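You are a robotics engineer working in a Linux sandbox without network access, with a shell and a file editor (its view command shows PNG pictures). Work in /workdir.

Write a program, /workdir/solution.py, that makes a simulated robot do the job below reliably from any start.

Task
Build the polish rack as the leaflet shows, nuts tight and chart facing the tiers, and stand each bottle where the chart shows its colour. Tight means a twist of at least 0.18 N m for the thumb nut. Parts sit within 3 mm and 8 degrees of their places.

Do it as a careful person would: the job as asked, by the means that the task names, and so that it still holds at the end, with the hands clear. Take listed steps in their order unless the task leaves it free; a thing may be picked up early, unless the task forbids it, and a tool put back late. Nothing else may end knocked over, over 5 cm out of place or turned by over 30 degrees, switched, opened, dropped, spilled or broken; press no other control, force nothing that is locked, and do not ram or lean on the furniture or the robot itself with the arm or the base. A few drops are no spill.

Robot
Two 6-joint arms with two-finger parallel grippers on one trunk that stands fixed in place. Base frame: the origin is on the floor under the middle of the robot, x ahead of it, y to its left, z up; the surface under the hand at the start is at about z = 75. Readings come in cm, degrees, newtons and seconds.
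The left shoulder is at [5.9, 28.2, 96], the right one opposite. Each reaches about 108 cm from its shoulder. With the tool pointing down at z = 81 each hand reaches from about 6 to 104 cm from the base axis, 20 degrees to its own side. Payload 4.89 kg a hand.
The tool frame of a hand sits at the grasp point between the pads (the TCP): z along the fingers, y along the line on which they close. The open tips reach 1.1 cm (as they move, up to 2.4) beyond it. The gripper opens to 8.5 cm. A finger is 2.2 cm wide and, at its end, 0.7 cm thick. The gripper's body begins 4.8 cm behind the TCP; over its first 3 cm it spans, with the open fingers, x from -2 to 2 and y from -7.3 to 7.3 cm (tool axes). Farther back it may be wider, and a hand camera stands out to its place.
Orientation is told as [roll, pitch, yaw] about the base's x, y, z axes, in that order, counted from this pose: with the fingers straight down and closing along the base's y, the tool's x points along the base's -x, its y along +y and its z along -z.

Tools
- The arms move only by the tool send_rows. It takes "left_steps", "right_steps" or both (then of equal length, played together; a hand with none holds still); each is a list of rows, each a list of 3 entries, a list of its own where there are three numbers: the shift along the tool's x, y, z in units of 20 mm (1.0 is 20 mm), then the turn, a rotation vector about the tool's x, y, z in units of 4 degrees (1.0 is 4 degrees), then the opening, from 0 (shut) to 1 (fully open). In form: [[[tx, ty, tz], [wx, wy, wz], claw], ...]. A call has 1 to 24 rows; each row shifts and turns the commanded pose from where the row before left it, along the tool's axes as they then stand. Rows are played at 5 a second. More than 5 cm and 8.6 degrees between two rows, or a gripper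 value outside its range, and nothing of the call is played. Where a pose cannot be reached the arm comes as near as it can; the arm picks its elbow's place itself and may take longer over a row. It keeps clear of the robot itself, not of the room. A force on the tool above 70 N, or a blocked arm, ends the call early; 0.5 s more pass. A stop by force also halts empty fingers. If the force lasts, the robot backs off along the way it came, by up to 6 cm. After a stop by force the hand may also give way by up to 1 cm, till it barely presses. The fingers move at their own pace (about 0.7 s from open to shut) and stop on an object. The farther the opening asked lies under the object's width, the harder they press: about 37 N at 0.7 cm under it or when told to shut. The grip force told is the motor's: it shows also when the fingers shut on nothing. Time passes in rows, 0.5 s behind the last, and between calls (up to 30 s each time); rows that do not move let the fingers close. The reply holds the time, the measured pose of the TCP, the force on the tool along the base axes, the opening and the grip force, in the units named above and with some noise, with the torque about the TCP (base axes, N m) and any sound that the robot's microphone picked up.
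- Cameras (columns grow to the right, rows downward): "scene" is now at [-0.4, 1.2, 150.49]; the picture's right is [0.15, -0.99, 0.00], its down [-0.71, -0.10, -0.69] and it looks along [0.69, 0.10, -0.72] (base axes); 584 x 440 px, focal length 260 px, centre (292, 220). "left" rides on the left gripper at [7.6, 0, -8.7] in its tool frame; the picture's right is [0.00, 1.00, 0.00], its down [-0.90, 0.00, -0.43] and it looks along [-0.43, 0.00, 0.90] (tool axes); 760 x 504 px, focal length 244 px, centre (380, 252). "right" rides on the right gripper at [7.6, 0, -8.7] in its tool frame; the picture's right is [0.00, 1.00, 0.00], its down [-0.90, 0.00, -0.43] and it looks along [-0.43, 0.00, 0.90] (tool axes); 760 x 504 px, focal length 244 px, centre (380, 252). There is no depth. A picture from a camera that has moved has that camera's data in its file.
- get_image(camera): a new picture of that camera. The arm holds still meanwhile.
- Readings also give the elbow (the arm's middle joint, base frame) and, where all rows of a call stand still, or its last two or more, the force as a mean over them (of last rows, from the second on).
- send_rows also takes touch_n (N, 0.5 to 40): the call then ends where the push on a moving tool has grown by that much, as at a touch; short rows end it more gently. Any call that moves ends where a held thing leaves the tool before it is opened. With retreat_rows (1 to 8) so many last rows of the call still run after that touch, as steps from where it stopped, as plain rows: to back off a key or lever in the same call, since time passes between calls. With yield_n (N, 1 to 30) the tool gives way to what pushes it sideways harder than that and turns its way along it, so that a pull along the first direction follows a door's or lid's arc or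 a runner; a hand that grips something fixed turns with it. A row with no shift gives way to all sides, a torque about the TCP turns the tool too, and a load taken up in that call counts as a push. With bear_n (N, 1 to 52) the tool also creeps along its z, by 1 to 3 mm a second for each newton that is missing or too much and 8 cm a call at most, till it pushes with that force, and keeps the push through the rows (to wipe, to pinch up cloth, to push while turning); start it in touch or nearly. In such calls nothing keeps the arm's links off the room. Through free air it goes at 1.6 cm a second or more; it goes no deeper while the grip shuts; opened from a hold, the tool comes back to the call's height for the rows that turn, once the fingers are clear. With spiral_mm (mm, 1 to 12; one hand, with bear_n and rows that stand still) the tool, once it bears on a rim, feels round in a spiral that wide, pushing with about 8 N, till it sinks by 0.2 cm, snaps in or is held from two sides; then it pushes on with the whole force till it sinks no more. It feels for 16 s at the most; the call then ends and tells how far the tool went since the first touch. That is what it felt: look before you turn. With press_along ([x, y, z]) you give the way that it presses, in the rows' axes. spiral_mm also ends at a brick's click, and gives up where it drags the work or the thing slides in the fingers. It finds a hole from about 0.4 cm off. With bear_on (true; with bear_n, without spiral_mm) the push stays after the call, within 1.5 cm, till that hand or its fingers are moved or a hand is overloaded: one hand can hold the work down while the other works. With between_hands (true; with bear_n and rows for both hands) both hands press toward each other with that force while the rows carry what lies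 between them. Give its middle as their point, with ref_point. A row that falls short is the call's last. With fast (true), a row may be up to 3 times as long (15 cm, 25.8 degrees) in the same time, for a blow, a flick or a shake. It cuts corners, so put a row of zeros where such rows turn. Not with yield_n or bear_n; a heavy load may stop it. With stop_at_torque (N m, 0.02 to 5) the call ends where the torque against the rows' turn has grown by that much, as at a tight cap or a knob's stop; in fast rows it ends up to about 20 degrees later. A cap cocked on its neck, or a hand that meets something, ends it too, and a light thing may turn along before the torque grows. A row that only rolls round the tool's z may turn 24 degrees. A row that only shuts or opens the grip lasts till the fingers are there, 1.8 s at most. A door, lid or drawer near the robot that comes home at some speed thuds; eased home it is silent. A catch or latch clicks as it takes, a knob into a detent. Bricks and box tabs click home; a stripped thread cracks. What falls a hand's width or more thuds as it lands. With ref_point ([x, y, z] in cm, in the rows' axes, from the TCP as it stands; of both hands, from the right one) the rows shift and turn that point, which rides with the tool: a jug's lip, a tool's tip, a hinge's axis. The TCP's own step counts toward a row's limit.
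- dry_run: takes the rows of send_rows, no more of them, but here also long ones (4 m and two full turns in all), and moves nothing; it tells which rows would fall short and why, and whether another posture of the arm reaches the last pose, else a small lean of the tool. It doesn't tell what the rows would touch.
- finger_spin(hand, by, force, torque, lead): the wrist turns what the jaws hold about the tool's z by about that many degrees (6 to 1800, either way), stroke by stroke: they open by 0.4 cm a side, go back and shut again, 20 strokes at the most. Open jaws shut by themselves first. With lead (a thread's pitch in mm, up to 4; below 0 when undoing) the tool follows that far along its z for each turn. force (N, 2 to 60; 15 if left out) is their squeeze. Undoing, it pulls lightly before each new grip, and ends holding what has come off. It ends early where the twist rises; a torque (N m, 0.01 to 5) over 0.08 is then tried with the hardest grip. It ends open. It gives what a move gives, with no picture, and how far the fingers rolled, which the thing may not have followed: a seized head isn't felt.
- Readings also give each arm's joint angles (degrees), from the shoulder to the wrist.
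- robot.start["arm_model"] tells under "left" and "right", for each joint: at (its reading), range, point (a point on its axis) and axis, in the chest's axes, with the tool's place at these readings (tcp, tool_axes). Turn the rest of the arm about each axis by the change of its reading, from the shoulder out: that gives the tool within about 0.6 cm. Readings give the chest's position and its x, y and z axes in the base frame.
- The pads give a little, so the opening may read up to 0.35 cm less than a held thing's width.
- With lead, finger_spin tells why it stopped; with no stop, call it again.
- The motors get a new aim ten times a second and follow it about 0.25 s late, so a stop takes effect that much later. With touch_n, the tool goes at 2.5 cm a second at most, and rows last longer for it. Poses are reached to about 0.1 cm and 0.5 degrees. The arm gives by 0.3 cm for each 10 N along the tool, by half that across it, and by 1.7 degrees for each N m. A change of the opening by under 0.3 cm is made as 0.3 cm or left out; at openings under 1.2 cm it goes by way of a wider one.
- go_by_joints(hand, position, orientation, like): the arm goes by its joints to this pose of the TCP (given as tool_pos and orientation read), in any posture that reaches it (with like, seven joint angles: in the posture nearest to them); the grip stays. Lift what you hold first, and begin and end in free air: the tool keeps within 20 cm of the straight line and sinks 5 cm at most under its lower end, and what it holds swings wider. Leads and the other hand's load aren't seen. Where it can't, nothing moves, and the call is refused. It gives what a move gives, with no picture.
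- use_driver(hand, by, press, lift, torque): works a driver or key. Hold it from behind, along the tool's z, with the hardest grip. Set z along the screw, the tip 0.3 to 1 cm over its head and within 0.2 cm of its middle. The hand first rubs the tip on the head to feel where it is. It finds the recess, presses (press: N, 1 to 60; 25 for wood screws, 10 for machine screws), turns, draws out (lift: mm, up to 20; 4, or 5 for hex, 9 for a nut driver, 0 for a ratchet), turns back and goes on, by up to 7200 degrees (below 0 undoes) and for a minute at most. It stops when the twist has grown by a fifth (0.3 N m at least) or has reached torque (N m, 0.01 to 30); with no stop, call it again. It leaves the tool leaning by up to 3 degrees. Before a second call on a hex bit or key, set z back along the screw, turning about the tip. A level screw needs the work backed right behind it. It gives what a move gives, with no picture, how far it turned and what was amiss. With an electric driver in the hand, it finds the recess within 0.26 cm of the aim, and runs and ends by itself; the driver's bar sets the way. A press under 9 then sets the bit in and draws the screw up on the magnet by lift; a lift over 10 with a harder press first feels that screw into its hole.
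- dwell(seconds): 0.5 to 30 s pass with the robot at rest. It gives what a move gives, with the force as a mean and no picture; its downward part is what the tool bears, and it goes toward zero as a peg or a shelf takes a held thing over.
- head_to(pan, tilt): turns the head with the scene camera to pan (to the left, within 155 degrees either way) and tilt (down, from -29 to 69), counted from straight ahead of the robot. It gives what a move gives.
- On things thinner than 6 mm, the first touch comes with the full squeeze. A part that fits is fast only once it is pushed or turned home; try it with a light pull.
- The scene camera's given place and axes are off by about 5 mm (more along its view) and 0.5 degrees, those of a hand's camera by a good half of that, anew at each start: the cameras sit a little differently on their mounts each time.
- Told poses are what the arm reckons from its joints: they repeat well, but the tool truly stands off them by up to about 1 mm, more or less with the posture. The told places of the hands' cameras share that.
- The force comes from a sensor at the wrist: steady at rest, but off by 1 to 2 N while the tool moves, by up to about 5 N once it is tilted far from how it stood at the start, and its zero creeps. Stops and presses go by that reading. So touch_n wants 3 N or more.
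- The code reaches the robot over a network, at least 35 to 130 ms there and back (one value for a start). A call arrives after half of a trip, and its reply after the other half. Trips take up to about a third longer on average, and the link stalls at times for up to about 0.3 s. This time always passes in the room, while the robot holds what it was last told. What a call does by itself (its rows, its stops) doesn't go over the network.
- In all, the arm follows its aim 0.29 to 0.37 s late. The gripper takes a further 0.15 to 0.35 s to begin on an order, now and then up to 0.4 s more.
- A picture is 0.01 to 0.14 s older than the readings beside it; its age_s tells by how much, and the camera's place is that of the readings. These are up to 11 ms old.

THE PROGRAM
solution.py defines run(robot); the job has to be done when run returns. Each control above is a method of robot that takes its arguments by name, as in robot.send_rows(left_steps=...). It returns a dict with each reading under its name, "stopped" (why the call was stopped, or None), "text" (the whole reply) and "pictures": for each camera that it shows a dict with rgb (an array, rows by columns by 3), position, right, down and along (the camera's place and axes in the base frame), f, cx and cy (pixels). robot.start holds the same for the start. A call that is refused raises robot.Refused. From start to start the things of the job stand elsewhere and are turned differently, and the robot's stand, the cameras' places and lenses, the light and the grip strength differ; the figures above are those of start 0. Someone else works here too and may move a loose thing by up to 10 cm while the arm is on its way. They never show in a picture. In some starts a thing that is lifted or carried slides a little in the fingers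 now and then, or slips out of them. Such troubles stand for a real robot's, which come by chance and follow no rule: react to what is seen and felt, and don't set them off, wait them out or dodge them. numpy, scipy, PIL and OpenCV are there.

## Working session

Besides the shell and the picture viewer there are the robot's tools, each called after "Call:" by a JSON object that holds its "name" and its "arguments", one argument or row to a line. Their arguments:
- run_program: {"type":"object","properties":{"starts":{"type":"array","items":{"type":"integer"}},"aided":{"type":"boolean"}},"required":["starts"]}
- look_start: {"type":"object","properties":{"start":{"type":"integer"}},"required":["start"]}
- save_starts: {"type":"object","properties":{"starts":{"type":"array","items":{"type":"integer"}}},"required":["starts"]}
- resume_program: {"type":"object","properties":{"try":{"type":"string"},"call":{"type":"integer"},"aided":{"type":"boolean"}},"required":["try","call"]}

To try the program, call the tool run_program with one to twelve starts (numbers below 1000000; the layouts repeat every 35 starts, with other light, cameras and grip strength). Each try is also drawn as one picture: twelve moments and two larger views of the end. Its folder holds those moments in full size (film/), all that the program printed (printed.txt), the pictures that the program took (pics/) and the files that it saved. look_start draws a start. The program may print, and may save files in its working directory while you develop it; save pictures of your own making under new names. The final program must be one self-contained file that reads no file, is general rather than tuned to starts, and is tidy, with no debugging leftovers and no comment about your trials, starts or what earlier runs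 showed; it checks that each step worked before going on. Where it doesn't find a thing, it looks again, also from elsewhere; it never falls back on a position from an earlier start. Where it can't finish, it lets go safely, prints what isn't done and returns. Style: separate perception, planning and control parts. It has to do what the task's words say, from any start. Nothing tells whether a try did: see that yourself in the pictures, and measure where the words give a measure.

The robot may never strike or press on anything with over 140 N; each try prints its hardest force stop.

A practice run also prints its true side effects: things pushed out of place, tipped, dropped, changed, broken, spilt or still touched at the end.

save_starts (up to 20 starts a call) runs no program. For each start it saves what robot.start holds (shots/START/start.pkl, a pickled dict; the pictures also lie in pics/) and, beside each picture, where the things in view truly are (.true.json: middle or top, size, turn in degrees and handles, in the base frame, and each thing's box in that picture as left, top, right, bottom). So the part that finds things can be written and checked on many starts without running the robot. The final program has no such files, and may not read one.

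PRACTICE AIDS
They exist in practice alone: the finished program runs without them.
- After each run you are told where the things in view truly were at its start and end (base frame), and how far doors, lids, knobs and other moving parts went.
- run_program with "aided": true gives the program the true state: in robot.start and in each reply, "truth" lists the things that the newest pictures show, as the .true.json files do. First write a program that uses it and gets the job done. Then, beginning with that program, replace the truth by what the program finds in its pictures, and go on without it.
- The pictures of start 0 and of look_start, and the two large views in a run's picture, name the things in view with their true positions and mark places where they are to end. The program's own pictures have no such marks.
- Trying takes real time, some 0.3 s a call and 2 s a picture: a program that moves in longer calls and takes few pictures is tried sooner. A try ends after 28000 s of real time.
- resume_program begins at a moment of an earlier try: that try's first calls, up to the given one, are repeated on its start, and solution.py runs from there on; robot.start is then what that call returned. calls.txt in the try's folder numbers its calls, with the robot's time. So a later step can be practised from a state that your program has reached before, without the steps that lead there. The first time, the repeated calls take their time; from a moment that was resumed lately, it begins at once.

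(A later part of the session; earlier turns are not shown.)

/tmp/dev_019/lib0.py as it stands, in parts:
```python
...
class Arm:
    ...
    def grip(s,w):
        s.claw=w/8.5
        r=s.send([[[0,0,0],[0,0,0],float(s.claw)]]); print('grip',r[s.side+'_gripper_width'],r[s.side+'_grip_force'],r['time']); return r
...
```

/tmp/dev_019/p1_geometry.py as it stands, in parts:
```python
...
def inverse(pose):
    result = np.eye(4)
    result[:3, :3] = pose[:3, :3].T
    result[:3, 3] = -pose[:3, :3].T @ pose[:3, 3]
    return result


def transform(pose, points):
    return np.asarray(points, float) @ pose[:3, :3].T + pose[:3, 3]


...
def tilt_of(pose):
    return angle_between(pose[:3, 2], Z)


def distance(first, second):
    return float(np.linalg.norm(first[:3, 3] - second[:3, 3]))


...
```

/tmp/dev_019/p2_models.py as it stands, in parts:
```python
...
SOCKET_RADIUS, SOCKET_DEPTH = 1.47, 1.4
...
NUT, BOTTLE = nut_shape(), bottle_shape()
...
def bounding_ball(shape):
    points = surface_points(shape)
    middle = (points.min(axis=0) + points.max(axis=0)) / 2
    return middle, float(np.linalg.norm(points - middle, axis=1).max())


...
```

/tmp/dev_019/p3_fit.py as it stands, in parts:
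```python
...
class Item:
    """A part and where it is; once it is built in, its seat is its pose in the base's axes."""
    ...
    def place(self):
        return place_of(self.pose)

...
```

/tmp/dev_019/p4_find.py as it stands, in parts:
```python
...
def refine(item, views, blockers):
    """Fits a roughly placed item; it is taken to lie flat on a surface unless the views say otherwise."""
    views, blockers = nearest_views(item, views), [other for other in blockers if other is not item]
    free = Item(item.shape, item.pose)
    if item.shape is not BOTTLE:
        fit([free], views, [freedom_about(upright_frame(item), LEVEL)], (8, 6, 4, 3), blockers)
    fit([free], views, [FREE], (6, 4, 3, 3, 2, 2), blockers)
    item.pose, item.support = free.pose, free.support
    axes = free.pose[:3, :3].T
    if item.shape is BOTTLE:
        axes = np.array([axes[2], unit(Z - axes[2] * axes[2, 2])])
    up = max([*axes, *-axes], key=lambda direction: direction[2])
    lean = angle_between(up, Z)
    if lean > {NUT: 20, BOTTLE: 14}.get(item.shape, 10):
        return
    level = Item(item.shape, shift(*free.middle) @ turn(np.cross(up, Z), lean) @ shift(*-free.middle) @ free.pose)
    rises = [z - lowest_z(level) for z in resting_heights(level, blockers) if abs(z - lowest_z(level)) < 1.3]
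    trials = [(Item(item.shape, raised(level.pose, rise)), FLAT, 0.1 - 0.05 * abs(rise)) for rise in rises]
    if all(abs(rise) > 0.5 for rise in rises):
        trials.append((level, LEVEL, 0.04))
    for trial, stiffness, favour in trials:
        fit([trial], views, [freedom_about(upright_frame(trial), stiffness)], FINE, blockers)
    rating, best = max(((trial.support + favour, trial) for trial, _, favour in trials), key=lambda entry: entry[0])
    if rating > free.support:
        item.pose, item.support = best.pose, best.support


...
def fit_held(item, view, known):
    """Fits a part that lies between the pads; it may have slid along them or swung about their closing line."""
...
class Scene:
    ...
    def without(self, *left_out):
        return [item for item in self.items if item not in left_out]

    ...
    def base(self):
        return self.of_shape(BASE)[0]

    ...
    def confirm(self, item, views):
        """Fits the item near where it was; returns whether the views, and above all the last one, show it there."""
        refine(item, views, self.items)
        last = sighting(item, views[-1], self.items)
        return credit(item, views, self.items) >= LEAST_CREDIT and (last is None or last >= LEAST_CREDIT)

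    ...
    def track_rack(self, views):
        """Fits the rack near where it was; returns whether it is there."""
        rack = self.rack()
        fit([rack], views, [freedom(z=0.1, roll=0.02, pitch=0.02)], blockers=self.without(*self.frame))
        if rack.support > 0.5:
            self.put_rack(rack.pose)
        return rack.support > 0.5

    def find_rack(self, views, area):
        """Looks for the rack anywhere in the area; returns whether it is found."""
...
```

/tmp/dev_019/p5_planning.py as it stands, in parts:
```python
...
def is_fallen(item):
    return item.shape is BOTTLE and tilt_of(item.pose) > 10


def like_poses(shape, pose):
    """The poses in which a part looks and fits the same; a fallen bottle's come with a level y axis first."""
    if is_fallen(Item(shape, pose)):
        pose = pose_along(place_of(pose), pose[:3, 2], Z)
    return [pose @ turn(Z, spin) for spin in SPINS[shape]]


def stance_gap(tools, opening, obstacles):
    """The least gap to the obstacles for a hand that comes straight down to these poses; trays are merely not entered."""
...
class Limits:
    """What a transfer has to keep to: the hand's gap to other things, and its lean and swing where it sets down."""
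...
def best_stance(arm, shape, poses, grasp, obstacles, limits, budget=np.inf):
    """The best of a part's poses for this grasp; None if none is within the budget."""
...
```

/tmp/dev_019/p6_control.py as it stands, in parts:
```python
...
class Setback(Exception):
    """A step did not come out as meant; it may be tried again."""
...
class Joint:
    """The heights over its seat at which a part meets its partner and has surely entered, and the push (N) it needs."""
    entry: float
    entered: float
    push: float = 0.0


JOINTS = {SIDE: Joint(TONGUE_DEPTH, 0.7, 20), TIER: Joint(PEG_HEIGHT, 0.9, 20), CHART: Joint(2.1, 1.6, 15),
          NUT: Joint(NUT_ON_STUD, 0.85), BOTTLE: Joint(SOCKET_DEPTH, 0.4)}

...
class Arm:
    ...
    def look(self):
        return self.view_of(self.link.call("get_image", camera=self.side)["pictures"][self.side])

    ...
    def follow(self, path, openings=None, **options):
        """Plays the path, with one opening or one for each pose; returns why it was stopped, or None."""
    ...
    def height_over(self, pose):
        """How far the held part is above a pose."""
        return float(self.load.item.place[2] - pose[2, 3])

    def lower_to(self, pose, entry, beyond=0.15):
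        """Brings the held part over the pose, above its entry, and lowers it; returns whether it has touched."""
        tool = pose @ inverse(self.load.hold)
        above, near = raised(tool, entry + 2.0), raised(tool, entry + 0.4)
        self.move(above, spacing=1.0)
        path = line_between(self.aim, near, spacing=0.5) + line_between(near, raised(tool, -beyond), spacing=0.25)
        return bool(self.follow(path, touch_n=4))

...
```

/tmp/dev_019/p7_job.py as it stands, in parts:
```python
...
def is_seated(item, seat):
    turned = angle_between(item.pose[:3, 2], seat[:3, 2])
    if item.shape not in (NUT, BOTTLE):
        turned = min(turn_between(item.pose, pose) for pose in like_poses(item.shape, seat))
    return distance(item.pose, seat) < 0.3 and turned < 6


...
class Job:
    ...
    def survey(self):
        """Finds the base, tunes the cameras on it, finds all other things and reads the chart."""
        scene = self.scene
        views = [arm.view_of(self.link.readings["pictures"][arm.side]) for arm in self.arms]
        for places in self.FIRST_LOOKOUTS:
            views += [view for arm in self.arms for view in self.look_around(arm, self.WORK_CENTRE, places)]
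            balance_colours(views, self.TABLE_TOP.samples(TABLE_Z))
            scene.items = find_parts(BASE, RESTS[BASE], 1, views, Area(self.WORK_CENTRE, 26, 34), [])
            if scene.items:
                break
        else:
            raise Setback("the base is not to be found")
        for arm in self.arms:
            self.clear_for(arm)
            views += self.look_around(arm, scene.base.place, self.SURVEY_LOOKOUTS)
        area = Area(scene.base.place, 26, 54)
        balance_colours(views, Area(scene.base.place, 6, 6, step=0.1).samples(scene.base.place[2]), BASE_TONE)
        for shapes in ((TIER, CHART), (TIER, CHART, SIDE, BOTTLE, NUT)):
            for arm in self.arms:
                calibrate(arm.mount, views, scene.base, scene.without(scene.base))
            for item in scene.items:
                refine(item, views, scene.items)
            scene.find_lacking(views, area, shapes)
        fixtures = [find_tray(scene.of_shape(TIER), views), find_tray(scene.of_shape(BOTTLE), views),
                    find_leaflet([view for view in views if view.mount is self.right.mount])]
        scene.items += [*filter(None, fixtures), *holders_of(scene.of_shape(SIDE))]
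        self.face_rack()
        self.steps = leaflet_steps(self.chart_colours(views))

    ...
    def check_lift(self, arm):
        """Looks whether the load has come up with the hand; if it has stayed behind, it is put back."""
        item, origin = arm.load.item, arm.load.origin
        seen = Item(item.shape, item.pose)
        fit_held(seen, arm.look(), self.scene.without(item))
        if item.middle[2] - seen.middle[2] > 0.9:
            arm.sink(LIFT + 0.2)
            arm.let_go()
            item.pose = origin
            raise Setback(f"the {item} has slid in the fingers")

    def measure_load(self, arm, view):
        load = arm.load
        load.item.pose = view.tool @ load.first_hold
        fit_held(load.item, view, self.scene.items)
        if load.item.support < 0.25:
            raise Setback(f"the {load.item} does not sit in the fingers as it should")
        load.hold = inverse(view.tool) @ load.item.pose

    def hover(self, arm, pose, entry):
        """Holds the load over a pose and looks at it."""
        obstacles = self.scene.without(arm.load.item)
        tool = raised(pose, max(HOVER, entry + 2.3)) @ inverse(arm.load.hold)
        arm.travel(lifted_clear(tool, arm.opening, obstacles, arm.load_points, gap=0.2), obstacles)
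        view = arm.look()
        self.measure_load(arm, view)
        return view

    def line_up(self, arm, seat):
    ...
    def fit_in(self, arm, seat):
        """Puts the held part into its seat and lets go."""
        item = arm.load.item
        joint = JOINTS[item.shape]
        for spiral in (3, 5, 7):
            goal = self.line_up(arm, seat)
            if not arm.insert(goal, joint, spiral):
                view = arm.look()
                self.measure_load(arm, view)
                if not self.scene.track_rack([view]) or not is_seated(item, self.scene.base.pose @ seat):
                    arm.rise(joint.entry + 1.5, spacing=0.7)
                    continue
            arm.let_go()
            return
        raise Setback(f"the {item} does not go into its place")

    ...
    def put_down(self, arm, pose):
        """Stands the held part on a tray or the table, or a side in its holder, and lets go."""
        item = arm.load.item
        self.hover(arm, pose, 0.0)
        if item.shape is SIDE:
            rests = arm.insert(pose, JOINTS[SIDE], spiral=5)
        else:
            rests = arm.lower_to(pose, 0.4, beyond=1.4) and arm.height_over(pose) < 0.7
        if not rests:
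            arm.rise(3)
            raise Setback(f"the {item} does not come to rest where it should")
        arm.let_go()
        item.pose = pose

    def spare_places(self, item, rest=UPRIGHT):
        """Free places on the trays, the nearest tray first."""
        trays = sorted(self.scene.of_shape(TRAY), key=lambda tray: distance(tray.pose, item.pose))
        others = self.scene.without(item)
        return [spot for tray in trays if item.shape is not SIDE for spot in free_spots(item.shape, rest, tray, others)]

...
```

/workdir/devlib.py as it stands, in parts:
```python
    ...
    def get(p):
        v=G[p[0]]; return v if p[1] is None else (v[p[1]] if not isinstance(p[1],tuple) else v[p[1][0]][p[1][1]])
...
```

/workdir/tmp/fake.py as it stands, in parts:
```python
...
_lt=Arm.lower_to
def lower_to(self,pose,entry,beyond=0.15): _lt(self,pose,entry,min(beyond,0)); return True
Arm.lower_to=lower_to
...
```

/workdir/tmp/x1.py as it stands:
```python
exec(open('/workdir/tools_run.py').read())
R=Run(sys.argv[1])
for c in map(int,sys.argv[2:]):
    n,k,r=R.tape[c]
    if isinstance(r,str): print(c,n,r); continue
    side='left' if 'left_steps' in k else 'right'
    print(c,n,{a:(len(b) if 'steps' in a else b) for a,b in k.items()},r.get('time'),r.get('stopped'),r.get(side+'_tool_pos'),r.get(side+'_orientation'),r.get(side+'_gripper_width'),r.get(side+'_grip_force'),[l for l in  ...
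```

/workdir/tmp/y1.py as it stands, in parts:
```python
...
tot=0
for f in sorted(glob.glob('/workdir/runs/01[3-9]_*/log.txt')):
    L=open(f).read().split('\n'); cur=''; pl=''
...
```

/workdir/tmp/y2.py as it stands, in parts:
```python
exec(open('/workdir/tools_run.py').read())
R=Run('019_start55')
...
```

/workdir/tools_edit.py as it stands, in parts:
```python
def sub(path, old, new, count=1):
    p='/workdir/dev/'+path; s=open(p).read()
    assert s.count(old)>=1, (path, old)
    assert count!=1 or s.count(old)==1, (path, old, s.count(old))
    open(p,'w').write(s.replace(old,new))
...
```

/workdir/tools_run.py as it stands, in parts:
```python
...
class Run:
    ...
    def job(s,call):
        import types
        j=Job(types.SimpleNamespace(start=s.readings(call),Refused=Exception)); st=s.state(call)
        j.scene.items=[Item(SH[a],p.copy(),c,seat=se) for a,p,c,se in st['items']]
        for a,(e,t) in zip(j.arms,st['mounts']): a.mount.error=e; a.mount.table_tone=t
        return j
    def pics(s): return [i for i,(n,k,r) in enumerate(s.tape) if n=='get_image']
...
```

View /workdir/tmp/a.png

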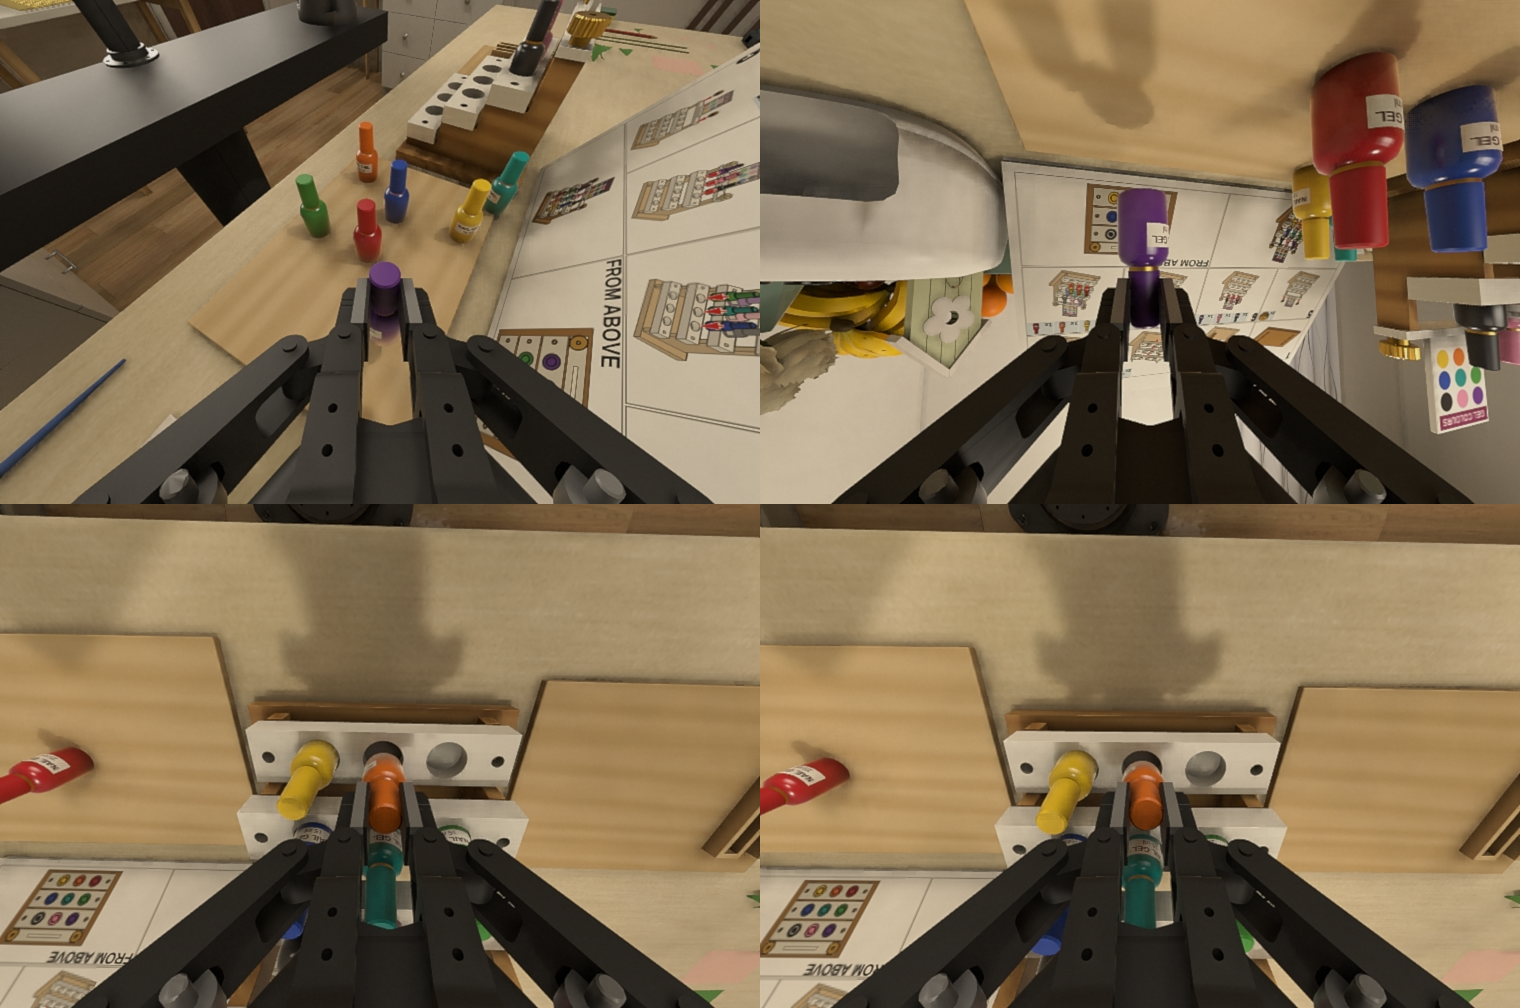

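```bash
cd /workdir && cat tools_edit.py && cat > tmp/ed1.py <<'EOF'
exec(open('/workdir/tools_edit.py').read())
sub('p4_find.py','''    if rating > free.support:
        item.pose, item.support = best.pose, best.support
''','''    lies_flat = np.radians(lean) * bounding_ball(item.shape)[1] < 0.12
    if rating > free.support - 0.2 * lies_flat:
        item.pose, item.support = best.pose, best.support
''')
sub('p6_control.py','''    """The heights over its seat at which a part meets its partner and has surely entered, and the push (N) it needs."""
    entry: float
    entered: float
    push: float = 0.0
''','''    """How a part goes into its seat.

    These are the heights over the seat at which it meets its partner and at which it has surely entered, the push (N)
    that it needs, and the widths (mm) of the spirals in which it may be felt round on one grip.
    """
    entry: float
    entered: float
    push: float = 0.0
    spirals: tuple = (3, 5, 7)
''')
sub('p6_control.py','BOTTLE: Joint(SOCKET_DEPTH, 0.4)}','BOTTLE: Joint(SOCKET_DEPTH, 0.4, spirals=(3,))}')
sub('p6_control.py','def lower_to(self, pose, entry, beyond=0.15):','def lower_to(self, pose, entry, beyond=0.15, touch=4):')
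sub('p6_control.py','return bool(self.follow(path, touch_n=4))','return bool(self.follow(path, touch_n=touch))')
sub('p7_job.py','for spiral in (3, 5, 7):','for spiral in joint.spirals:')
sub('p7_job.py','''        load = arm.load
        load.item.pose = view.tool @ load.first_hold
        fit_held(load.item, view, self.scene.items)
        if load.item.support < 0.25:
            raise Setback(f"the {load.item} does not sit in the fingers as it should")
        load.hold = inverse(view.tool) @ load.item.pose

    def hover(self, arm, pose, entry):
        """Holds the load over a pose and looks at it."""
''','''        """Finds how the load sits in the fingers; returns whether the view shows that."""
        load = arm.load
        load.item.pose = view.tool @ load.first_hold
        fit_held(load.item, view, self.scene.items)
        is_seen = load.item.support >= 0.25
        if is_seen:
            load.hold = inverse(view.tool) @ load.item.pose
        load.item.pose = view.tool @ load.hold
        return is_seen

    def hover(self, arm, pose, entry):
        """Holds the load over a pose and returns the view from there."""
''')
sub('p7_job.py','''        view = arm.look()
        self.measure_load(arm, view)
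        return view
''','''        return arm.look()
''')
sub('p7_job.py','''        scene = self.scene
        for _ in range(3):
            before = scene.base.pose @ seat
            if not scene.track_rack([self.hover(arm, before, JOINTS[arm.load.item.shape].entry)]):
                self.find_rack(arm)
            elif distance(before, scene.base.pose @ seat) < 0.8:
                goal = scene.base.pose @ seat
                if stance_gap([goal @ inverse(arm.load.hold)], arm.opening, scene.without(arm.load.item)) < -0.2:
                    raise Setback(f"the {arm.load.item} has slid too far in the fingers")
''','''        scene, item = self.scene, arm.load.item
        for _ in range(3):
            before = scene.base.pose @ seat
            view = self.hover(arm, before, JOINTS[item.shape].entry)
            if not self.measure_load(arm, view):
                raise Setback(f"the {item} does not sit in the fingers as it should")
            if not scene.track_rack([view]):
                self.find_rack(arm)
            elif distance(before, scene.base.pose @ seat) < 0.8:
                goal = scene.base.pose @ seat
                if stance_gap([goal @ inverse(arm.load.hold)], arm.opening, scene.without(item)) < -0.2:
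                    raise Setback(f"the {item} has slid too far in the fingers")
''')
sub('p7_job.py','''                self.measure_load(arm, view)
                if not self.scene.track_rack([view]) or not is_seated(item, self.scene.base.pose @ seat):
''','''                is_seen = self.measure_load(arm, view) and self.scene.track_rack([view])
                if not is_seen or not is_seated(item, self.scene.base.pose @ seat):
''')
sub('p7_job.py','''        self.hover(arm, pose, 0.0)
''','''        self.measure_load(arm, self.hover(arm, pose, 0.0))
''')
sub('p7_job.py','''            rests = arm.lower_to(pose, 0.4, beyond=1.4) and arm.height_over(pose) < 0.7
''','''            rests = any(arm.lower_to(pose, 0.4, beyond=1.4, touch=touch) and arm.height_over(pose) < 0.7 for touch in (4, 7))
''')
sub('p7_job.py','''        item, origin = arm.load.item, arm.load.origin
        spots = self.spare_places(item)
        for spot in spots + [origin] if is_fallen(Item(item.shape, origin)) else [origin] + spots:
''','''        item, origin, obstacles = arm.load.item, arm.load.origin, self.scene.without(arm.load.item)
        stances = (best_stance(arm, item.shape, like_poses(item.shape, spot), arm.load.grasp, obstacles, Limits())
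                   for spot in self.spare_places(item))
        spots = [stance.pose for stance in itertools.islice(filter(None, stances), 2)]
        for spot in spots + [origin] if is_fallen(Item(item.shape, origin)) else [origin] + spots:
''')
EOF
python3 tmp/ed1.py; grep -n "def bounding_ball" -A8 dev/*.py; cat tmp/fk.sh; cat build.sh
```

```text
def sub(path, old, new, count=1):
    p='/workdir/dev/'+path; s=open(p).read()
    assert s.count(old)>=1, (path, old)
    assert count!=1 or s.count(old)==1, (path, old, s.count(old))
    open(p,'w').write(s.replace(old,new))
def between(path, start, end, new):
    p='/workdir/dev/'+path; s=open(p).read()
    assert s.count(start)==1,(path,start,s.count(start))
    a=s.index(start); b=s.index(end,a+1) if end else len(s)
    open(p,'w').write(s[:a]+new+s[b:])
dev/p2_models.py:281:def bounding_ball(shape):
dev/p2_models.py-282-    points = surface_points(shape)
dev/p2_models.py-283-    middle = (points.min(axis=0) + points.max(axis=0)) / 2
dev/p2_models.py-284-    return middle, float(np.linalg.norm(points - middle, axis=1).max())
dev/p2_models.py-285-
dev/p2_models.py-286-
dev/p2_models.py-287-def clearance(points, obstacles, enough=3.0):
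dev/p2_models.py-288-    """The least gap between the points and the obstacles; it is not told beyond what is enough."""
dev/p2_models.py-289-    least = enough
#!/bin/bash
cd /workdir; A=(); B=(); i=0; for n in "$@"; do if (( i++ % 2 )); then B+=($n); else A+=($n); fi; done
timeout 560 python3 tmp/fake.py ${A[@]} > tmp/a.txt 2>&1 & 
: > tmp/b.txt; [ ${#B[@]} -gt 0 ] && timeout 560 python3 tmp/fake.py ${B[@]} > tmp/b.txt 2>&1; wait
cat tmp/a.txt tmp/b.txt | grep -v '^Not done' | sed 's/The rack is built and all bottles stand in their places./OK/; s/lean /l/g; s/yaw /y/g; s/gap /g/g; s/ bottle//; s/calls.*cpu//; s/robot//; s/layout /L/' | tr -d "'" | cut -c1-200 | awk '{printf "%s%s", (/^L[0-9]/ ? "\n" : " |"), $0}' | sed 's/  */ /g'
#!/bin/bash
# usage: build.sh [extra dev files...]   (none: the final program)
cd /workdir
if [ $# -eq 0 ]; then cat dev/p[0-9]*.py > solution.py; else cat dev/p[0-9]*.py "$@" dev/tape.py > solution.py; fi
python3 -m py_compile solution.py && wc -l solution.py
```

```bash
cd /workdir && cat > tmp/ed2.py <<'EOF'
exec(open('/workdir/tools_edit.py').read())
sub('p4_find.py','''    lies_flat = np.radians(lean) * bounding_ball(item.shape)[1] < 0.12
    if rating > free.support - 0.2 * lies_flat:
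''','''    if rating + 0.2 * (item.shape is BOTTLE and lean < 2) > free.support:
''')
EOF
python3 tmp/ed2.py; cat devlib.py | head -20; cat > tmp/y3.py <<'EOF'
exec(open('/workdir/tools_run.py').read())
import re
errs=[]
for name in sys.argv[1:]:
    R=Run(name); L=open(R.dir+'/log.txt').read().split('\n'); P=R.pics()
    for l in L:
        m=re.match(r'\[(\d+) .*confirm True bottle (\w+) (\[.*?\])',l)
        if not m: continue
        c=int(m.group(1)); j=R.job(c); it=[i for i in j.scene.items if i.colour==m.group(2)]
        if not it or c not in P: continue
        it=it[0]; k=P.index(c); vs=[R.view(x,j) for x in P[k-1:k+1]]
        if np.linalg.norm(it.place-eval(m.group(3)))>1.5: continue
        ok=j.scene.confirm(it,vs)
        ts=[t for t in R.tape[c][2].get('truth',[]) if 'polish' in t['name']]
        t=min(ts,key=lambda t:np.linalg.norm(it.middle-t['centre']))
        e=transform(it.pose,np.array([0,0,3.6]))-t['centre']; errs.append(e)
        if np.abs(e).max()>0.15 or not ok: print(name,c,it,ok,e.round(2),t['tilt'],round(tilt_of(it.pose),1),m.group(3),it.place.round(2))
errs=np.array(errs); print(len(errs),errs.mean(0).round(3),errs.std(0).round(3))
EOF
(python3 tmp/y3.py 019_start55 019_start48 016_start71 016_start63 > tmp/a.txt 2>&1 &  python3 tmp/y3.py 019_start69 019_start99 016_start81 016_start102 > tmp/b.txt 2>&1; wait); cat tmp/a.txt tmp/b.txt
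```

```text
import glob, json, pickle, sys, os, time
for _f in sorted(glob.glob('/workdir/dev/p[0-9]*.py')): exec(compile(open(_f).read(),_f,'exec'))
import tools_v
from tools_mont import mont
def file_view(f, mount, opening=8.5):
    d=tools_v.load(f)
    cam=pose_from_axes(d['position'],d['right'],d['down'],d['along'])
    v=View(d,mount,None if 'scene' in f else cam@inverse(CAMERA_IN_TOOL),opening); v.file=f
    return v
def overlay(view, items, zoom=2, blockers=(), crop=True, mask=False, pad=15):
    im=np.clip(view.rgb[...,::-1],0,255).astype(np.uint8).copy()
    if mask: im[view.open==0]=im[view.open==0]//2+np.array([0,0,90],np.uint8)
    im=cv2.resize(im,None,fx=zoom,fy=zoom,interpolation=cv2.INTER_CUBIC); al=[]
    for it in items:
        _,P,N,r=visible_edges(view,it,[*items,*blockers])
        if not len(P): continue
        uv=view.project(P)[0]; o,s=search_edges(view,uv,N,r,2); al.append(uv)
        for p,oo,ss in zip(uv,o,s):
            c=(0,255,0) if ss>2.5 and abs(oo)<1 else (0,0,255)
            cv2.circle(im,tuple(np.round(((p+0.5)*zoom-0.5)*16).astype(int).tolist()),14,c,-1,cv2.LINE_AA,4)
019_start55 334 purple bottle True [-0.09 -0.    0.18] 92 92.2 [37.77, -5.82, 76.62] [37.77 -5.82 76.62]
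016_start71 433 yellow bottle True [-0.03  0.1   0.18] 55 56.1 [72.28, -29.82, 76.27] [ 72.28 -29.82  76.27]
44 [-0.023  0.015  0.012] [0.05  0.04  0.044]
019_start99 379 teal bottle True [ 0.   -0.06  0.19] 48 47.8 [62.23, -24.16, 76.07] [ 62.23 -24.16  76.07]
49 [ 0.006 -0.001  0.009] [0.04  0.036 0.037]
```

```bash
cd /workdir && grep -H "slipped out\|has slid" runs/01[3-9]_*/log.txt | grep '!!' | cut -c1-160; tmp/fk.sh 1 3 11 22 29 32 20 13
```

```text
runs/015_start67/log.txt:[509 1113s] !!attempt the green bottle has slid too far in the fingers
runs/016_start102/log.txt:[76 145s] !!follow the tier has slipped out of the fingers
runs/016_start81/log.txt:[92 173s] !!follow the tier has slipped out of the fingers
runs/016_start81/log.txt:[344 726s] !!follow the purple bottle has slipped out of the fingers
runs/016_start81/log.txt:[406 829s] !!follow the blue bottle has slipped out of the fingers
runs/016_start81/log.txt:[472 934s] !!check_lift the teal bottle has slid in the fingers
runs/019_start55/log.txt:[45 95s] !!check_lift the side has slid in the fingers
runs/019_start99/log.txt:[59 141s] !!follow the side has slipped out of the fingers

L1 | r:purple 76>0@57,21 l45 |Traceback (most recent call last): | File "/workdir/tmp/fake.py", line 67, in <module> | print(layout,n); t0=time.time(); f=Fake(n); run(f); print(f {f.t:.0f}s {time.time()-t0:.0f}s,flush=True) | ~~~^^^ | File "/workdir/dev/p7_job.py", line 485, in run | stage() | ~~~~~^^ | File "/workdir/dev/p7_job.py", line 470, in work | self.carry_out(step) | ~~~~~~~~~~~~~~^^^^^^ | File "/workdir/dev/p7_job.py", line 447, in carry_out | self.attempt(step) | ~~~~~~~~~~~~^^^^^^ | File "/workdir/dev/p7_job.py", line 373, in attempt | if any(self.move_away(bottle, gap) for gin self.GAPS): | ~~~^^^^^^^^^^^^^^^^^^^^^^^^^^^^^^^^^^^^^^^^^^^^^^^^^^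 | File "/workdir/dev/p7_job.py", line 373, in <genexpr> | if any(self.move_away(bottle, gap) for gin self.GAPS): | ~~~~~~~~~~~~~~^^^^^^^^^^^^^ | File "/workdir/dev/p7_job.py", line 345, in move_away | return (self.set_aside(bottle, [spot for spot in spots if distance(spot,.pose) > 4], gap) | ~~~~~~~~~~~~~~^^^^^^^^^^^^^^^^^^^^^^^^^^^^^^^^^^^^^^^^^^^^^^^^^^^^^^^^^^^^^^^^^^^^^^^^^^ | File "/workdir/dev/p7_job.py", line 330, in set_aside | self.put_down(arm, transfer.goal) | ~~~~~~~~~~~~~^^^^^^^^^^^^^^^^^^^^ | File "/workdir/tmp/fake.py", line 35, in put_down | l=arm.load; print(f {arm.side[0]}:{l.item} {tilt_of(l.origin):.0f}>{tilt_of(pose):.0f}@{pose[0,3]:.0f},{pose[1,3]:.0f} l{tilt_of(pose@l.grasp.tool@POINTING_DOWN):.0f}); _pd(self,arm,pose) | ~~~^^^^^^^^^^^^^^^ | File "/workdir/dev/p7_job.py", line 311, in put_down | rests = any(arm.lower_to(pose, 0.4, beyond=1.4, touch=touch) and arm.height_over(pose) < 0.7 for touch in (4, 7)) | File "/workdir/dev/p7_job.py", line 311, in <genexpr> | rests = any(arm.lower_to(pose, 0.4, beyond=1.4, touch=touch) and arm.height_over(pose) < 0.7 for touch in (4, 7)) | ~~~~~~~~~~~~^^^^^^^^^^^^^^^^^^^^^^^^^^^^^^^^^^^^ |TypeError: lower_to() got an unexpected keyword argument touch
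L3 | r:orange 78>0@49,16 l45 |Traceback (most recent call last): | File "/workdir/tmp/fake.py", line 67, in <module> | print(layout,n); t0=time.time(); f=Fake(n); run(f); print(f {f.t:.0f}s {time.time()-t0:.0f}s,flush=True) | ~~~^^^ | File "/workdir/dev/p7_job.py", line 485, in run | stage() | ~~~~~^^ | File "/workdir/dev/p7_job.py", line 470, in work | self.carry_out(step) | ~~~~~~~~~~~~~~^^^^^^ | File "/workdir/dev/p7_job.py", line 447, in carry_out | self.attempt(step) | ~~~~~~~~~~~~^^^^^^ | File "/workdir/dev/p7_job.py", line 373, in attempt | if any(self.move_away(bottle, gap) for gin self.GAPS): | ~~~^^^^^^^^^^^^^^^^^^^^^^^^^^^^^^^^^^^^^^^^^^^^^^^^^^ | File "/workdir/dev/p7_job.py", line 373, in <genexpr> | if any(self.move_away(bottle, gap) for gin self.GAPS): | ~~~~~~~~~~~~~~^^^^^^^^^^^^^ | File "/workdir/dev/p7_job.py", line 345, in move_away | return (self.set_aside(bottle, [spot for spot in spots if distance(spot,.pose) > 4], gap) | ~~~~~~~~~~~~~~^^^^^^^^^^^^^^^^^^^^^^^^^^^^^^^^^^^^^^^^^^^^^^^^^^^^^^^^^^^^^^^^^^^^^^^^^^ | File "/workdir/dev/p7_job.py", line 330, in set_aside | self.put_down(arm, transfer.goal) | ~~~~~~~~~~~~~^^^^^^^^^^^^^^^^^^^^ | File "/workdir/tmp/fake.py", line 35, in put_down | l=arm.load; print(f {arm.side[0]}:{l.item} {tilt_of(l.origin):.0f}>{tilt_of(pose):.0f}@{pose[0,3]:.0f},{pose[1,3]:.0f} l{tilt_of(pose@l.grasp.tool@POINTING_DOWN):.0f}); _pd(self,arm,pose) | ~~~^^^^^^^^^^^^^^^ | File "/workdir/dev/p7_job.py", line 311, in put_down | rests = any(arm.lower_to(pose, 0.4, beyond=1.4, touch=touch) and arm.height_over(pose) < 0.7 for touch in (4, 7)) | File "/workdir/dev/p7_job.py", line 311, in <genexpr> | rests = any(arm.lower_to(pose, 0.4, beyond=1.4, touch=touch) and arm.height_over(pose) < 0.7 for touch in (4, 7)) | ~~~~~~~~~~~~^^^^^^^^^^^^^^^^^^^^^^^^^^^^^^^^^^^^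 |TypeError: lower_to() got an unexpected keyword argument touch
```

```bash
cd /workdir; sed -n 60,297p dev/p2_models.py
```

```text
    def add_lathe(self, x, y, profile):
        """An upright turned solid; the profile lists (height, radius)."""
        self.lathes.append((np.array([x, y, 0.0]), np.array(profile, float)))


def rectangle(half_x, half_y, z, y=0.0):
    return [(-half_x, y - half_y, z), (half_x, y - half_y, z), (half_x, y + half_y, z), (-half_x, y + half_y, z)]


def ring_points(radius, z, count):
    angles = np.linspace(0, 2 * np.pi, count, endpoint=False)
    return np.column_stack([radius * np.cos(angles), radius * np.sin(angles), np.full(count, z)])


TABLE_Z = 75.0
TRAY_Z = 75.9
TRAY_HALF = (10.35, 14.9)
HOLDER_Z = 77.5
HOLDER_HALF = (6.8, 1.3)
HALF_SPAN = 8.3
BASE_HALF = (8.8, 11.0)
BASE_HEIGHT = 1.6
SLOT_HALF = (6.05, 0.65)
SIDE_THICKNESS = 1.2
TONGUE_HALF, TONGUE_DEPTH = 6.0, 1.2
SIDE_HALF = 8.2
STEP_FRONTS = (-8.2, -3.6, 1.0, 5.6)
STEP_HEIGHTS = (1.5, 4.7, 7.9, 12.9)
PEG_XS = (-6.0, -1.4, 3.2)
PEG_RADIUS, PEG_HEIGHT = 0.4, 1.4
STUD_X, STUD_RADIUS, STUD_TOP = 6.9, 0.25, 15.1
TIER_HALF = (2.1, 9.5)
TIER_HEIGHT = 2.0
TIER_HOLE_RADIUS = 0.45
SOCKET_YS = (4.6, 0.0, -4.6)
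SOCKET_RADIUS, SOCKET_DEPTH = 1.47, 1.4
BAR_HALF = (1.3, 9.5)
BAR_HEIGHT = 0.8
BAR_HOLE_RADIUS = 0.33
PANEL_HALF = (0.3, 4.1)
CHART_HEIGHT = 10.5
DOT_YS = (2.6, 0.0, -2.6)
DOT_HEIGHTS = (3.4, 5.5, 7.6)
DOT_RADIUS = 0.9
NUT_RADIUS, NUT_HEIGHT, NUT_HOLE_RADIUS = 1.28, 1.9, 0.29
COLLAR_RADIUS, COLLAR_HEIGHT = 0.75, 0.7
THREAD_PITCH = 0.08
NUT_ON_STUD = 1.3
BODY_PROFILE = ((0.0, 1.2), (0.2, 1.38), (3.35, 1.38), (3.72, 1.23), (4.0, 0.82))
CAP_PROFILE = ((4.2, 0.85), (7.17, 0.77))
BOTTLE_HEIGHT, BOTTLE_RADIUS, CAP_RADIUS = 7.2, 1.4, 0.82


def base_shape():
    """Its origin is the middle of the top face."""
    shape = Shape("base", ("wood", "brass"), list(itertools.product((-7, 0, 7), (-10, -5, 0, 5, 10), [0])))
    shape.add_box((-BASE_HALF[0], -BASE_HALF[1], -BASE_HEIGHT), (*BASE_HALF, 0))
    shape.add_rim(rectangle(*BASE_HALF, 0), wall=BASE_HEIGHT)
    for y in (-HALF_SPAN, HALF_SPAN):
        shape.add_rim(rectangle(*SLOT_HALF, 0, y)[::-1], brighter=True)
    return shape


def side_shape():
    """Its origin is the middle of the tongue's root."""
    shape = Shape("side", ("wood", "brass"), [(x, 0, z) for x, top in ((-2.5, 4), (2, 7), (4.5, 7), (6.9, 12))
                                              for z in (4, 7, 9.5, 12) if z <= top])
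    half = SIDE_THICKNESS / 2
    outline = [(-SIDE_HALF, 0, 0), (SIDE_HALF, 0, 0)]
    backs = (*STEP_FRONTS[1:], SIDE_HALF)
    for front, back, height in list(zip(STEP_FRONTS, backs, STEP_HEIGHTS))[::-1]:
        outline += [(back, 0, height), (front, 0, height)]
        shape.add_box((front, -half, 0), (SIDE_HALF, half, height))
    shape.add_plate(outline, -Y * SIDE_THICKNESS)
    shape.add_box((-TONGUE_HALF, -half, -TONGUE_DEPTH), (TONGUE_HALF, half, 0.1))
    for x, z in zip(PEG_XS, STEP_HEIGHTS):
        shape.add_lathe(x, 0, [(z, PEG_RADIUS), (z + PEG_HEIGHT - 0.4, PEG_RADIUS), (z + PEG_HEIGHT, 0.22)])
    shape.add_box((STUD_X - STUD_RADIUS, -STUD_RADIUS, 0), (STUD_X + STUD_RADIUS, STUD_RADIUS, STUD_TOP))
    return shape


def tier_shape():
    """Its origin is the middle of the underside."""
    shape = Shape("tier", ("white", "glare"), list(itertools.product((-1.2, 1.2), (-8.5, -7, -2.3, 2.3, 7, 8.5), [1.8])))
    shape.add_box((-TIER_HALF[0], -TIER_HALF[1], 0), (*TIER_HALF, TIER_HEIGHT))
    shape.add_rim(rectangle(*TIER_HALF, TIER_HEIGHT), wall=TIER_HEIGHT, brighter=True)
    for y in (-HALF_SPAN, HALF_SPAN):
        shape.add_circle(np.array([0, y, TIER_HEIGHT]), TIER_HOLE_RADIUS, 24)
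    for y in SOCKET_YS:
        shape.add_circle(np.array([0, y, TIER_HEIGHT]), SOCKET_RADIUS, 36)
    return shape


def chart_shape():
    """Its origin is the middle of the bar's underside; the print faces along -x."""
    shape = Shape("chart", ("white", "glare"), list(itertools.product((-0.6, 0.6), (-9, -7, -5.5, 5.5, 7, 9), [0.7])))
    shape.add_box((-BAR_HALF[0], -BAR_HALF[1], 0), (*BAR_HALF, BAR_HEIGHT))
    shape.add_box((-PANEL_HALF[0], -PANEL_HALF[1], 0), (*PANEL_HALF, CHART_HEIGHT))
    shape.add_rim(rectangle(*BAR_HALF, BAR_HEIGHT), wall=BAR_HEIGHT, brighter=True)
    half = PANEL_HALF[1]
    shape.add_plate([(0, -half, 0.1), (0, half, 0.1), (0, half, CHART_HEIGHT), (0, -half, CHART_HEIGHT)],
                    X * 2 * PANEL_HALF[0])
    for y in (-HALF_SPAN, HALF_SPAN):
        shape.add_circle(np.array([0, y, BAR_HEIGHT]), BAR_HOLE_RADIUS, 28)
    for y, z in itertools.product(DOT_YS, DOT_HEIGHTS):
        shape.add_circle(np.array([-PANEL_HALF[0], y, z]), DOT_RADIUS, 16, normal=-X, brighter=False)
    return shape


def nut_shape():
    shape = Shape("nut", ("brass", "yellow", "wood", "glare"), ring_points(0.8, 1.3, 8))
    shape.add_lathe(0, 0, [(0, COLLAR_RADIUS), (COLLAR_HEIGHT, COLLAR_RADIUS)])
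    shape.add_lathe(0, 0, [(COLLAR_HEIGHT, NUT_RADIUS), (NUT_HEIGHT, NUT_RADIUS)])
    shape.add_circle(Z * NUT_HEIGHT, NUT_HOLE_RADIUS, 32)
    return shape


def bottle_shape():
    shape = Shape("bottle", core=[(0, 0, z) for z in (0.7, 1.5, 2.5, 3.3, 4.6, 5.2, 5.9, 6.6)])
    shape.add_lathe(0, 0, BODY_PROFILE)
    shape.add_lathe(0, 0, CAP_PROFILE)
    return shape


def block_shape(name, half, height):
    """A plain block; its origin is the middle of the top face."""
    shape = Shape(name)
    shape.add_box((-half[0], -half[1], -height), (*half, 0))
    return shape


def leaflet_shape():
    """The leaflet on its stand, with a margin; its origin is the middle of its foot."""
    shape = Shape("leaflet")
    shape.add_box((0, -25, 0), (4, 25, 31))
    return shape


BASE, SIDE, TIER, CHART = base_shape(), side_shape(), tier_shape(), chart_shape()
NUT, BOTTLE = nut_shape(), bottle_shape()
FIXTURES = TRAY, HOLDER, LEAFLET = (
    block_shape("tray", TRAY_HALF, TRAY_Z - TABLE_Z), block_shape("holder", HOLDER_HALF, HOLDER_Z - TRAY_Z), leaflet_shape())

FULL_OPENING = 8.5
CAMERA_IN_TOOL = pose_from_axes((7.63, 0, -8.76), Y, (-0.903, 0, -0.43), (-0.43, 0, 0.903))


def tip_reach(opening):
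    """How far the finger tips stand beyond the TCP."""
    link = 5.7
    return 2.4 - 0.93 * (link - np.sqrt(link ** 2 - (opening / 2 - 0.5) ** 2))


def finger_blocks(opening):
    """The fingers and the palm as blocks; each is two rectangles (half x, inner y, outer y, z) in tool axes."""
    gap, tip, share = opening / 2, tip_reach(opening), opening / FULL_OPENING
    elbow_y, elbow_z = 6.4 + 1.4 * share - 0.9 * share ** 2, -6.4 - 2.7 * share
    one_side = [
        ((1.1, gap, gap + 0.72, tip), (1.1, gap, gap + 0.72, tip - 3.75)),
        ((0.8, gap, gap + 1.35, tip - 0.6), (0.8, gap, gap + 1.35, tip - 4.2)),
        ((1.5, gap + 0.15, gap + 1.5, tip - 3.9), (1.5, gap + 0.15, gap + 3.1, tip - 4.9)),
        ((1.8, gap + 0.1, gap + 1.6, tip - 4.6), (1.95, 0.6, 2.2, -8.0)),
        ((1.6, gap + 1.8, gap + 3.2, tip - 4.9), (1.6, elbow_y - 1.6, elbow_y, elbow_z)),
        ((1.6, 3.0, elbow_y, elbow_z + 1.0), (1.6, 3.0, elbow_y, elbow_z - 0.6)),
        ((1.9, 0.0, 2.2, -4.8), (2.0, 0.0, 4.1, -7.8)),
        ((2.0, 0.0, 4.1, -7.8), (2.2, 0.0, 3.8, -10.3)),
    ]
    return [np.array([[(sx * half_x, sign * y, z) for sx in (-1, 1) for y in (inner, outer)]
                      for half_x, inner, outer, z in block])
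            for block in one_side for sign in (1, -1)]


def block_points(block, spacing):
    """Points along the edges of a block that is given as two rectangles."""
    corners = np.reshape(block, (8, 3))
    points = []
    for first, second in itertools.combinations(range(8), 2):
        if first ^ second in (1, 2, 4):
            count = int(np.linalg.norm(corners[first] - corners[second]) / spacing) + 2
            points.append(np.linspace(corners[first], corners[second], count))
    return np.concatenate(points)


def box_points(low, high, spacing):
    return block_points(list(itertools.product(*zip(low, high))), spacing)


@functools.cache
def hand_points(opening):
    """Points on the hand's surface, in tool axes."""
    blocks = finger_blocks(opening)
    return np.concatenate([
        *(block_points(block, 0.6) for block in blocks[:4]),
        *(block_points(block, 1.2) for block in blocks[4:]),
        *(ring_points(3.8, -z, 16) for z in (10.3, 12.5, 15, 18, 21)),
        box_points((-5.5, -1.5, -12.3), (-2.9, 1.5, -8.3), 1.2),
        box_points((6.3, -1.5, -11.7), (9.9, 1.5, -8.1), 1.2)])


@functools.cache
def surface_points(shape):
    """Points on a part's surface, in its own axes."""
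    boxes = [box_points(low, high, 1.2) for low, high in shape.boxes]
    rings = [centre + ring_points(radius, z, 8) for centre, profile in shape.lathes for z, radius in profile]
    return np.concatenate(boxes + rings)


def gap_to(item, points):
    """The least distance from the points to the item; below zero where one lies inside."""
    local = transform(inverse(item.pose), points)
    gaps = [np.abs(local - (low + high) / 2) - (high - low) / 2 for low, high in item.shape.boxes]
    for centre, profile in item.shape.lathes:
        radial = np.linalg.norm((local - centre)[:, :2], axis=1)
        for (bottom, lower), (top, upper) in zip(profile, profile[1:]):
            gaps.append(np.column_stack([radial - max(lower, upper),
                                         np.abs(local[:, 2] - (bottom + top) / 2) - (top - bottom) / 2]))
    return min(float((np.linalg.norm(np.maximum(gap, 0), axis=1) + np.minimum(gap.max(axis=1), 0)).min()) for gap in gaps)


@functools.cache
def bounding_ball(shape):
    points = surface_points(shape)
    middle = (points.min(axis=0) + points.max(axis=0)) / 2
    return middle, float(np.linalg.norm(points - middle, axis=1).max())


def clearance(points, obstacles, enough=3.0):
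    """The least gap between the points and the obstacles; it is not told beyond what is enough."""
    least = enough
    for item in obstacles:
        middle, radius = bounding_ball(item.shape)
        near = points[((points - transform(item.pose, middle)) ** 2).sum(axis=1) < (radius + max(least, 0)) ** 2]
        if len(near):
            least = min(least, gap_to(item, near))
    return least
```

```bash
cd /workdir && grep -n "def lower_to" tmp/fake.py; sed -i 's/def lower_to(self,pose,entry,beyond=0.15)/def lower_to(self,pose,entry,beyond=0.15,touch=4)/' tmp/fake.py; grep -n "lower_to" tmp/fake.py | cut -c1-200; for a in "016_start102 74 75 76" "016_start81 90 91 92" "016_start81 342 343 344" "016_start81 404 405 406" "019_start99 57 58 59"; do python3 tmp/x1.py $a | cut -c1-260; echo; done
```

```text
31:def lower_to(self,pose,entry,beyond=0.15): _lt(self,pose,entry,min(beyond,0)); return True
30:_lt=Arm.lower_to
31:def lower_to(self,pose,entry,beyond=0.15,touch=4): _lt(self,pose,entry,min(beyond,0)); return True
32:Arm.lower_to=lower_to
74 send_rows {'left_steps': 4} 143.5 None [66.02, 16.82, 80.94] [-0.1, 0.1, 6.8] 4.2 36.4 []
75 get_image {'camera': 'left'} None None None None None None []
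76 send_rows {'left_steps': 19} 145.1 stopped in row 5 (left hand): the held thing left the tool; the commanded pose is now the measured one [66.01, 16.75, 90.88] [-0.2, 0.2, 7.3] 2.72 0.1 []

90 send_rows {'left_steps': 6, 'touch_n': 5} 169.9 None [62.87, 25.09, 78.49] [-0.1, 0.1, -2.8] 5.81 0.2 []
91 send_rows {'left_steps': 1} 171.4 None [62.87, 25.09, 78.49] [-0.1, 0.1, -2.8] 4.19 25.4 []
92 send_rows {'left_steps': 4} 172.9 stopped in row 4 (left hand): the held thing left the tool; the commanded pose is now the measured one [62.85, 25.08, 80.99] [-0.1, 0.1, -2.8] 2.71 0.1 []

342 send_rows {'right_steps': 6, 'touch_n': 5} 723.5 None [42.52, -25.34, 77.94] [-0.2, -0.1, 9.1] 3.07 0.1 []
343 send_rows {'right_steps': 1} 724.8 None [42.52, -25.34, 77.95] [-0.2, -0.1, 9.1] 1.68 25.7 []
344 send_rows {'right_steps': 4} 726.3 None [42.5, -25.34, 80.45] [-0.2, -0.1, 9.1] 1.09 1.6 []

404 send_rows {'right_steps': 6, 'touch_n': 5} 826.1 None [42.08, -19.73, 78.15] [0.0, -15.0, -18.6] 3.2 0.0 []
405 send_rows {'right_steps': 1} 827.6 None [42.09, -19.73, 78.15] [0.0, -15.0, -18.6] 1.72 25.4 []
406 send_rows {'right_steps': 4} 829.1 stopped in row 4 (right hand): the held thing left the tool; the commanded pose is now the measured one [42.12, -19.73, 80.66] [0.0, -15.0, -18.6] 0.0 20.8 []

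57 send_rows {'left_steps': 4} 139.6 None [53.13, 47.9, 87.58] [-0.1, 0.0, -0.7] 1.2 34.2 []
58 get_image {'camera': 'left'} None None None None None None []
59 send_rows {'left_steps': 19} 141.2 stopped in row 4 (left hand): the held thing left the tool; the commanded pose is now the measured one [52.87, 46.99, 94.24] [0.1, 0.1, 1.3] 0.0 25.8 []
```

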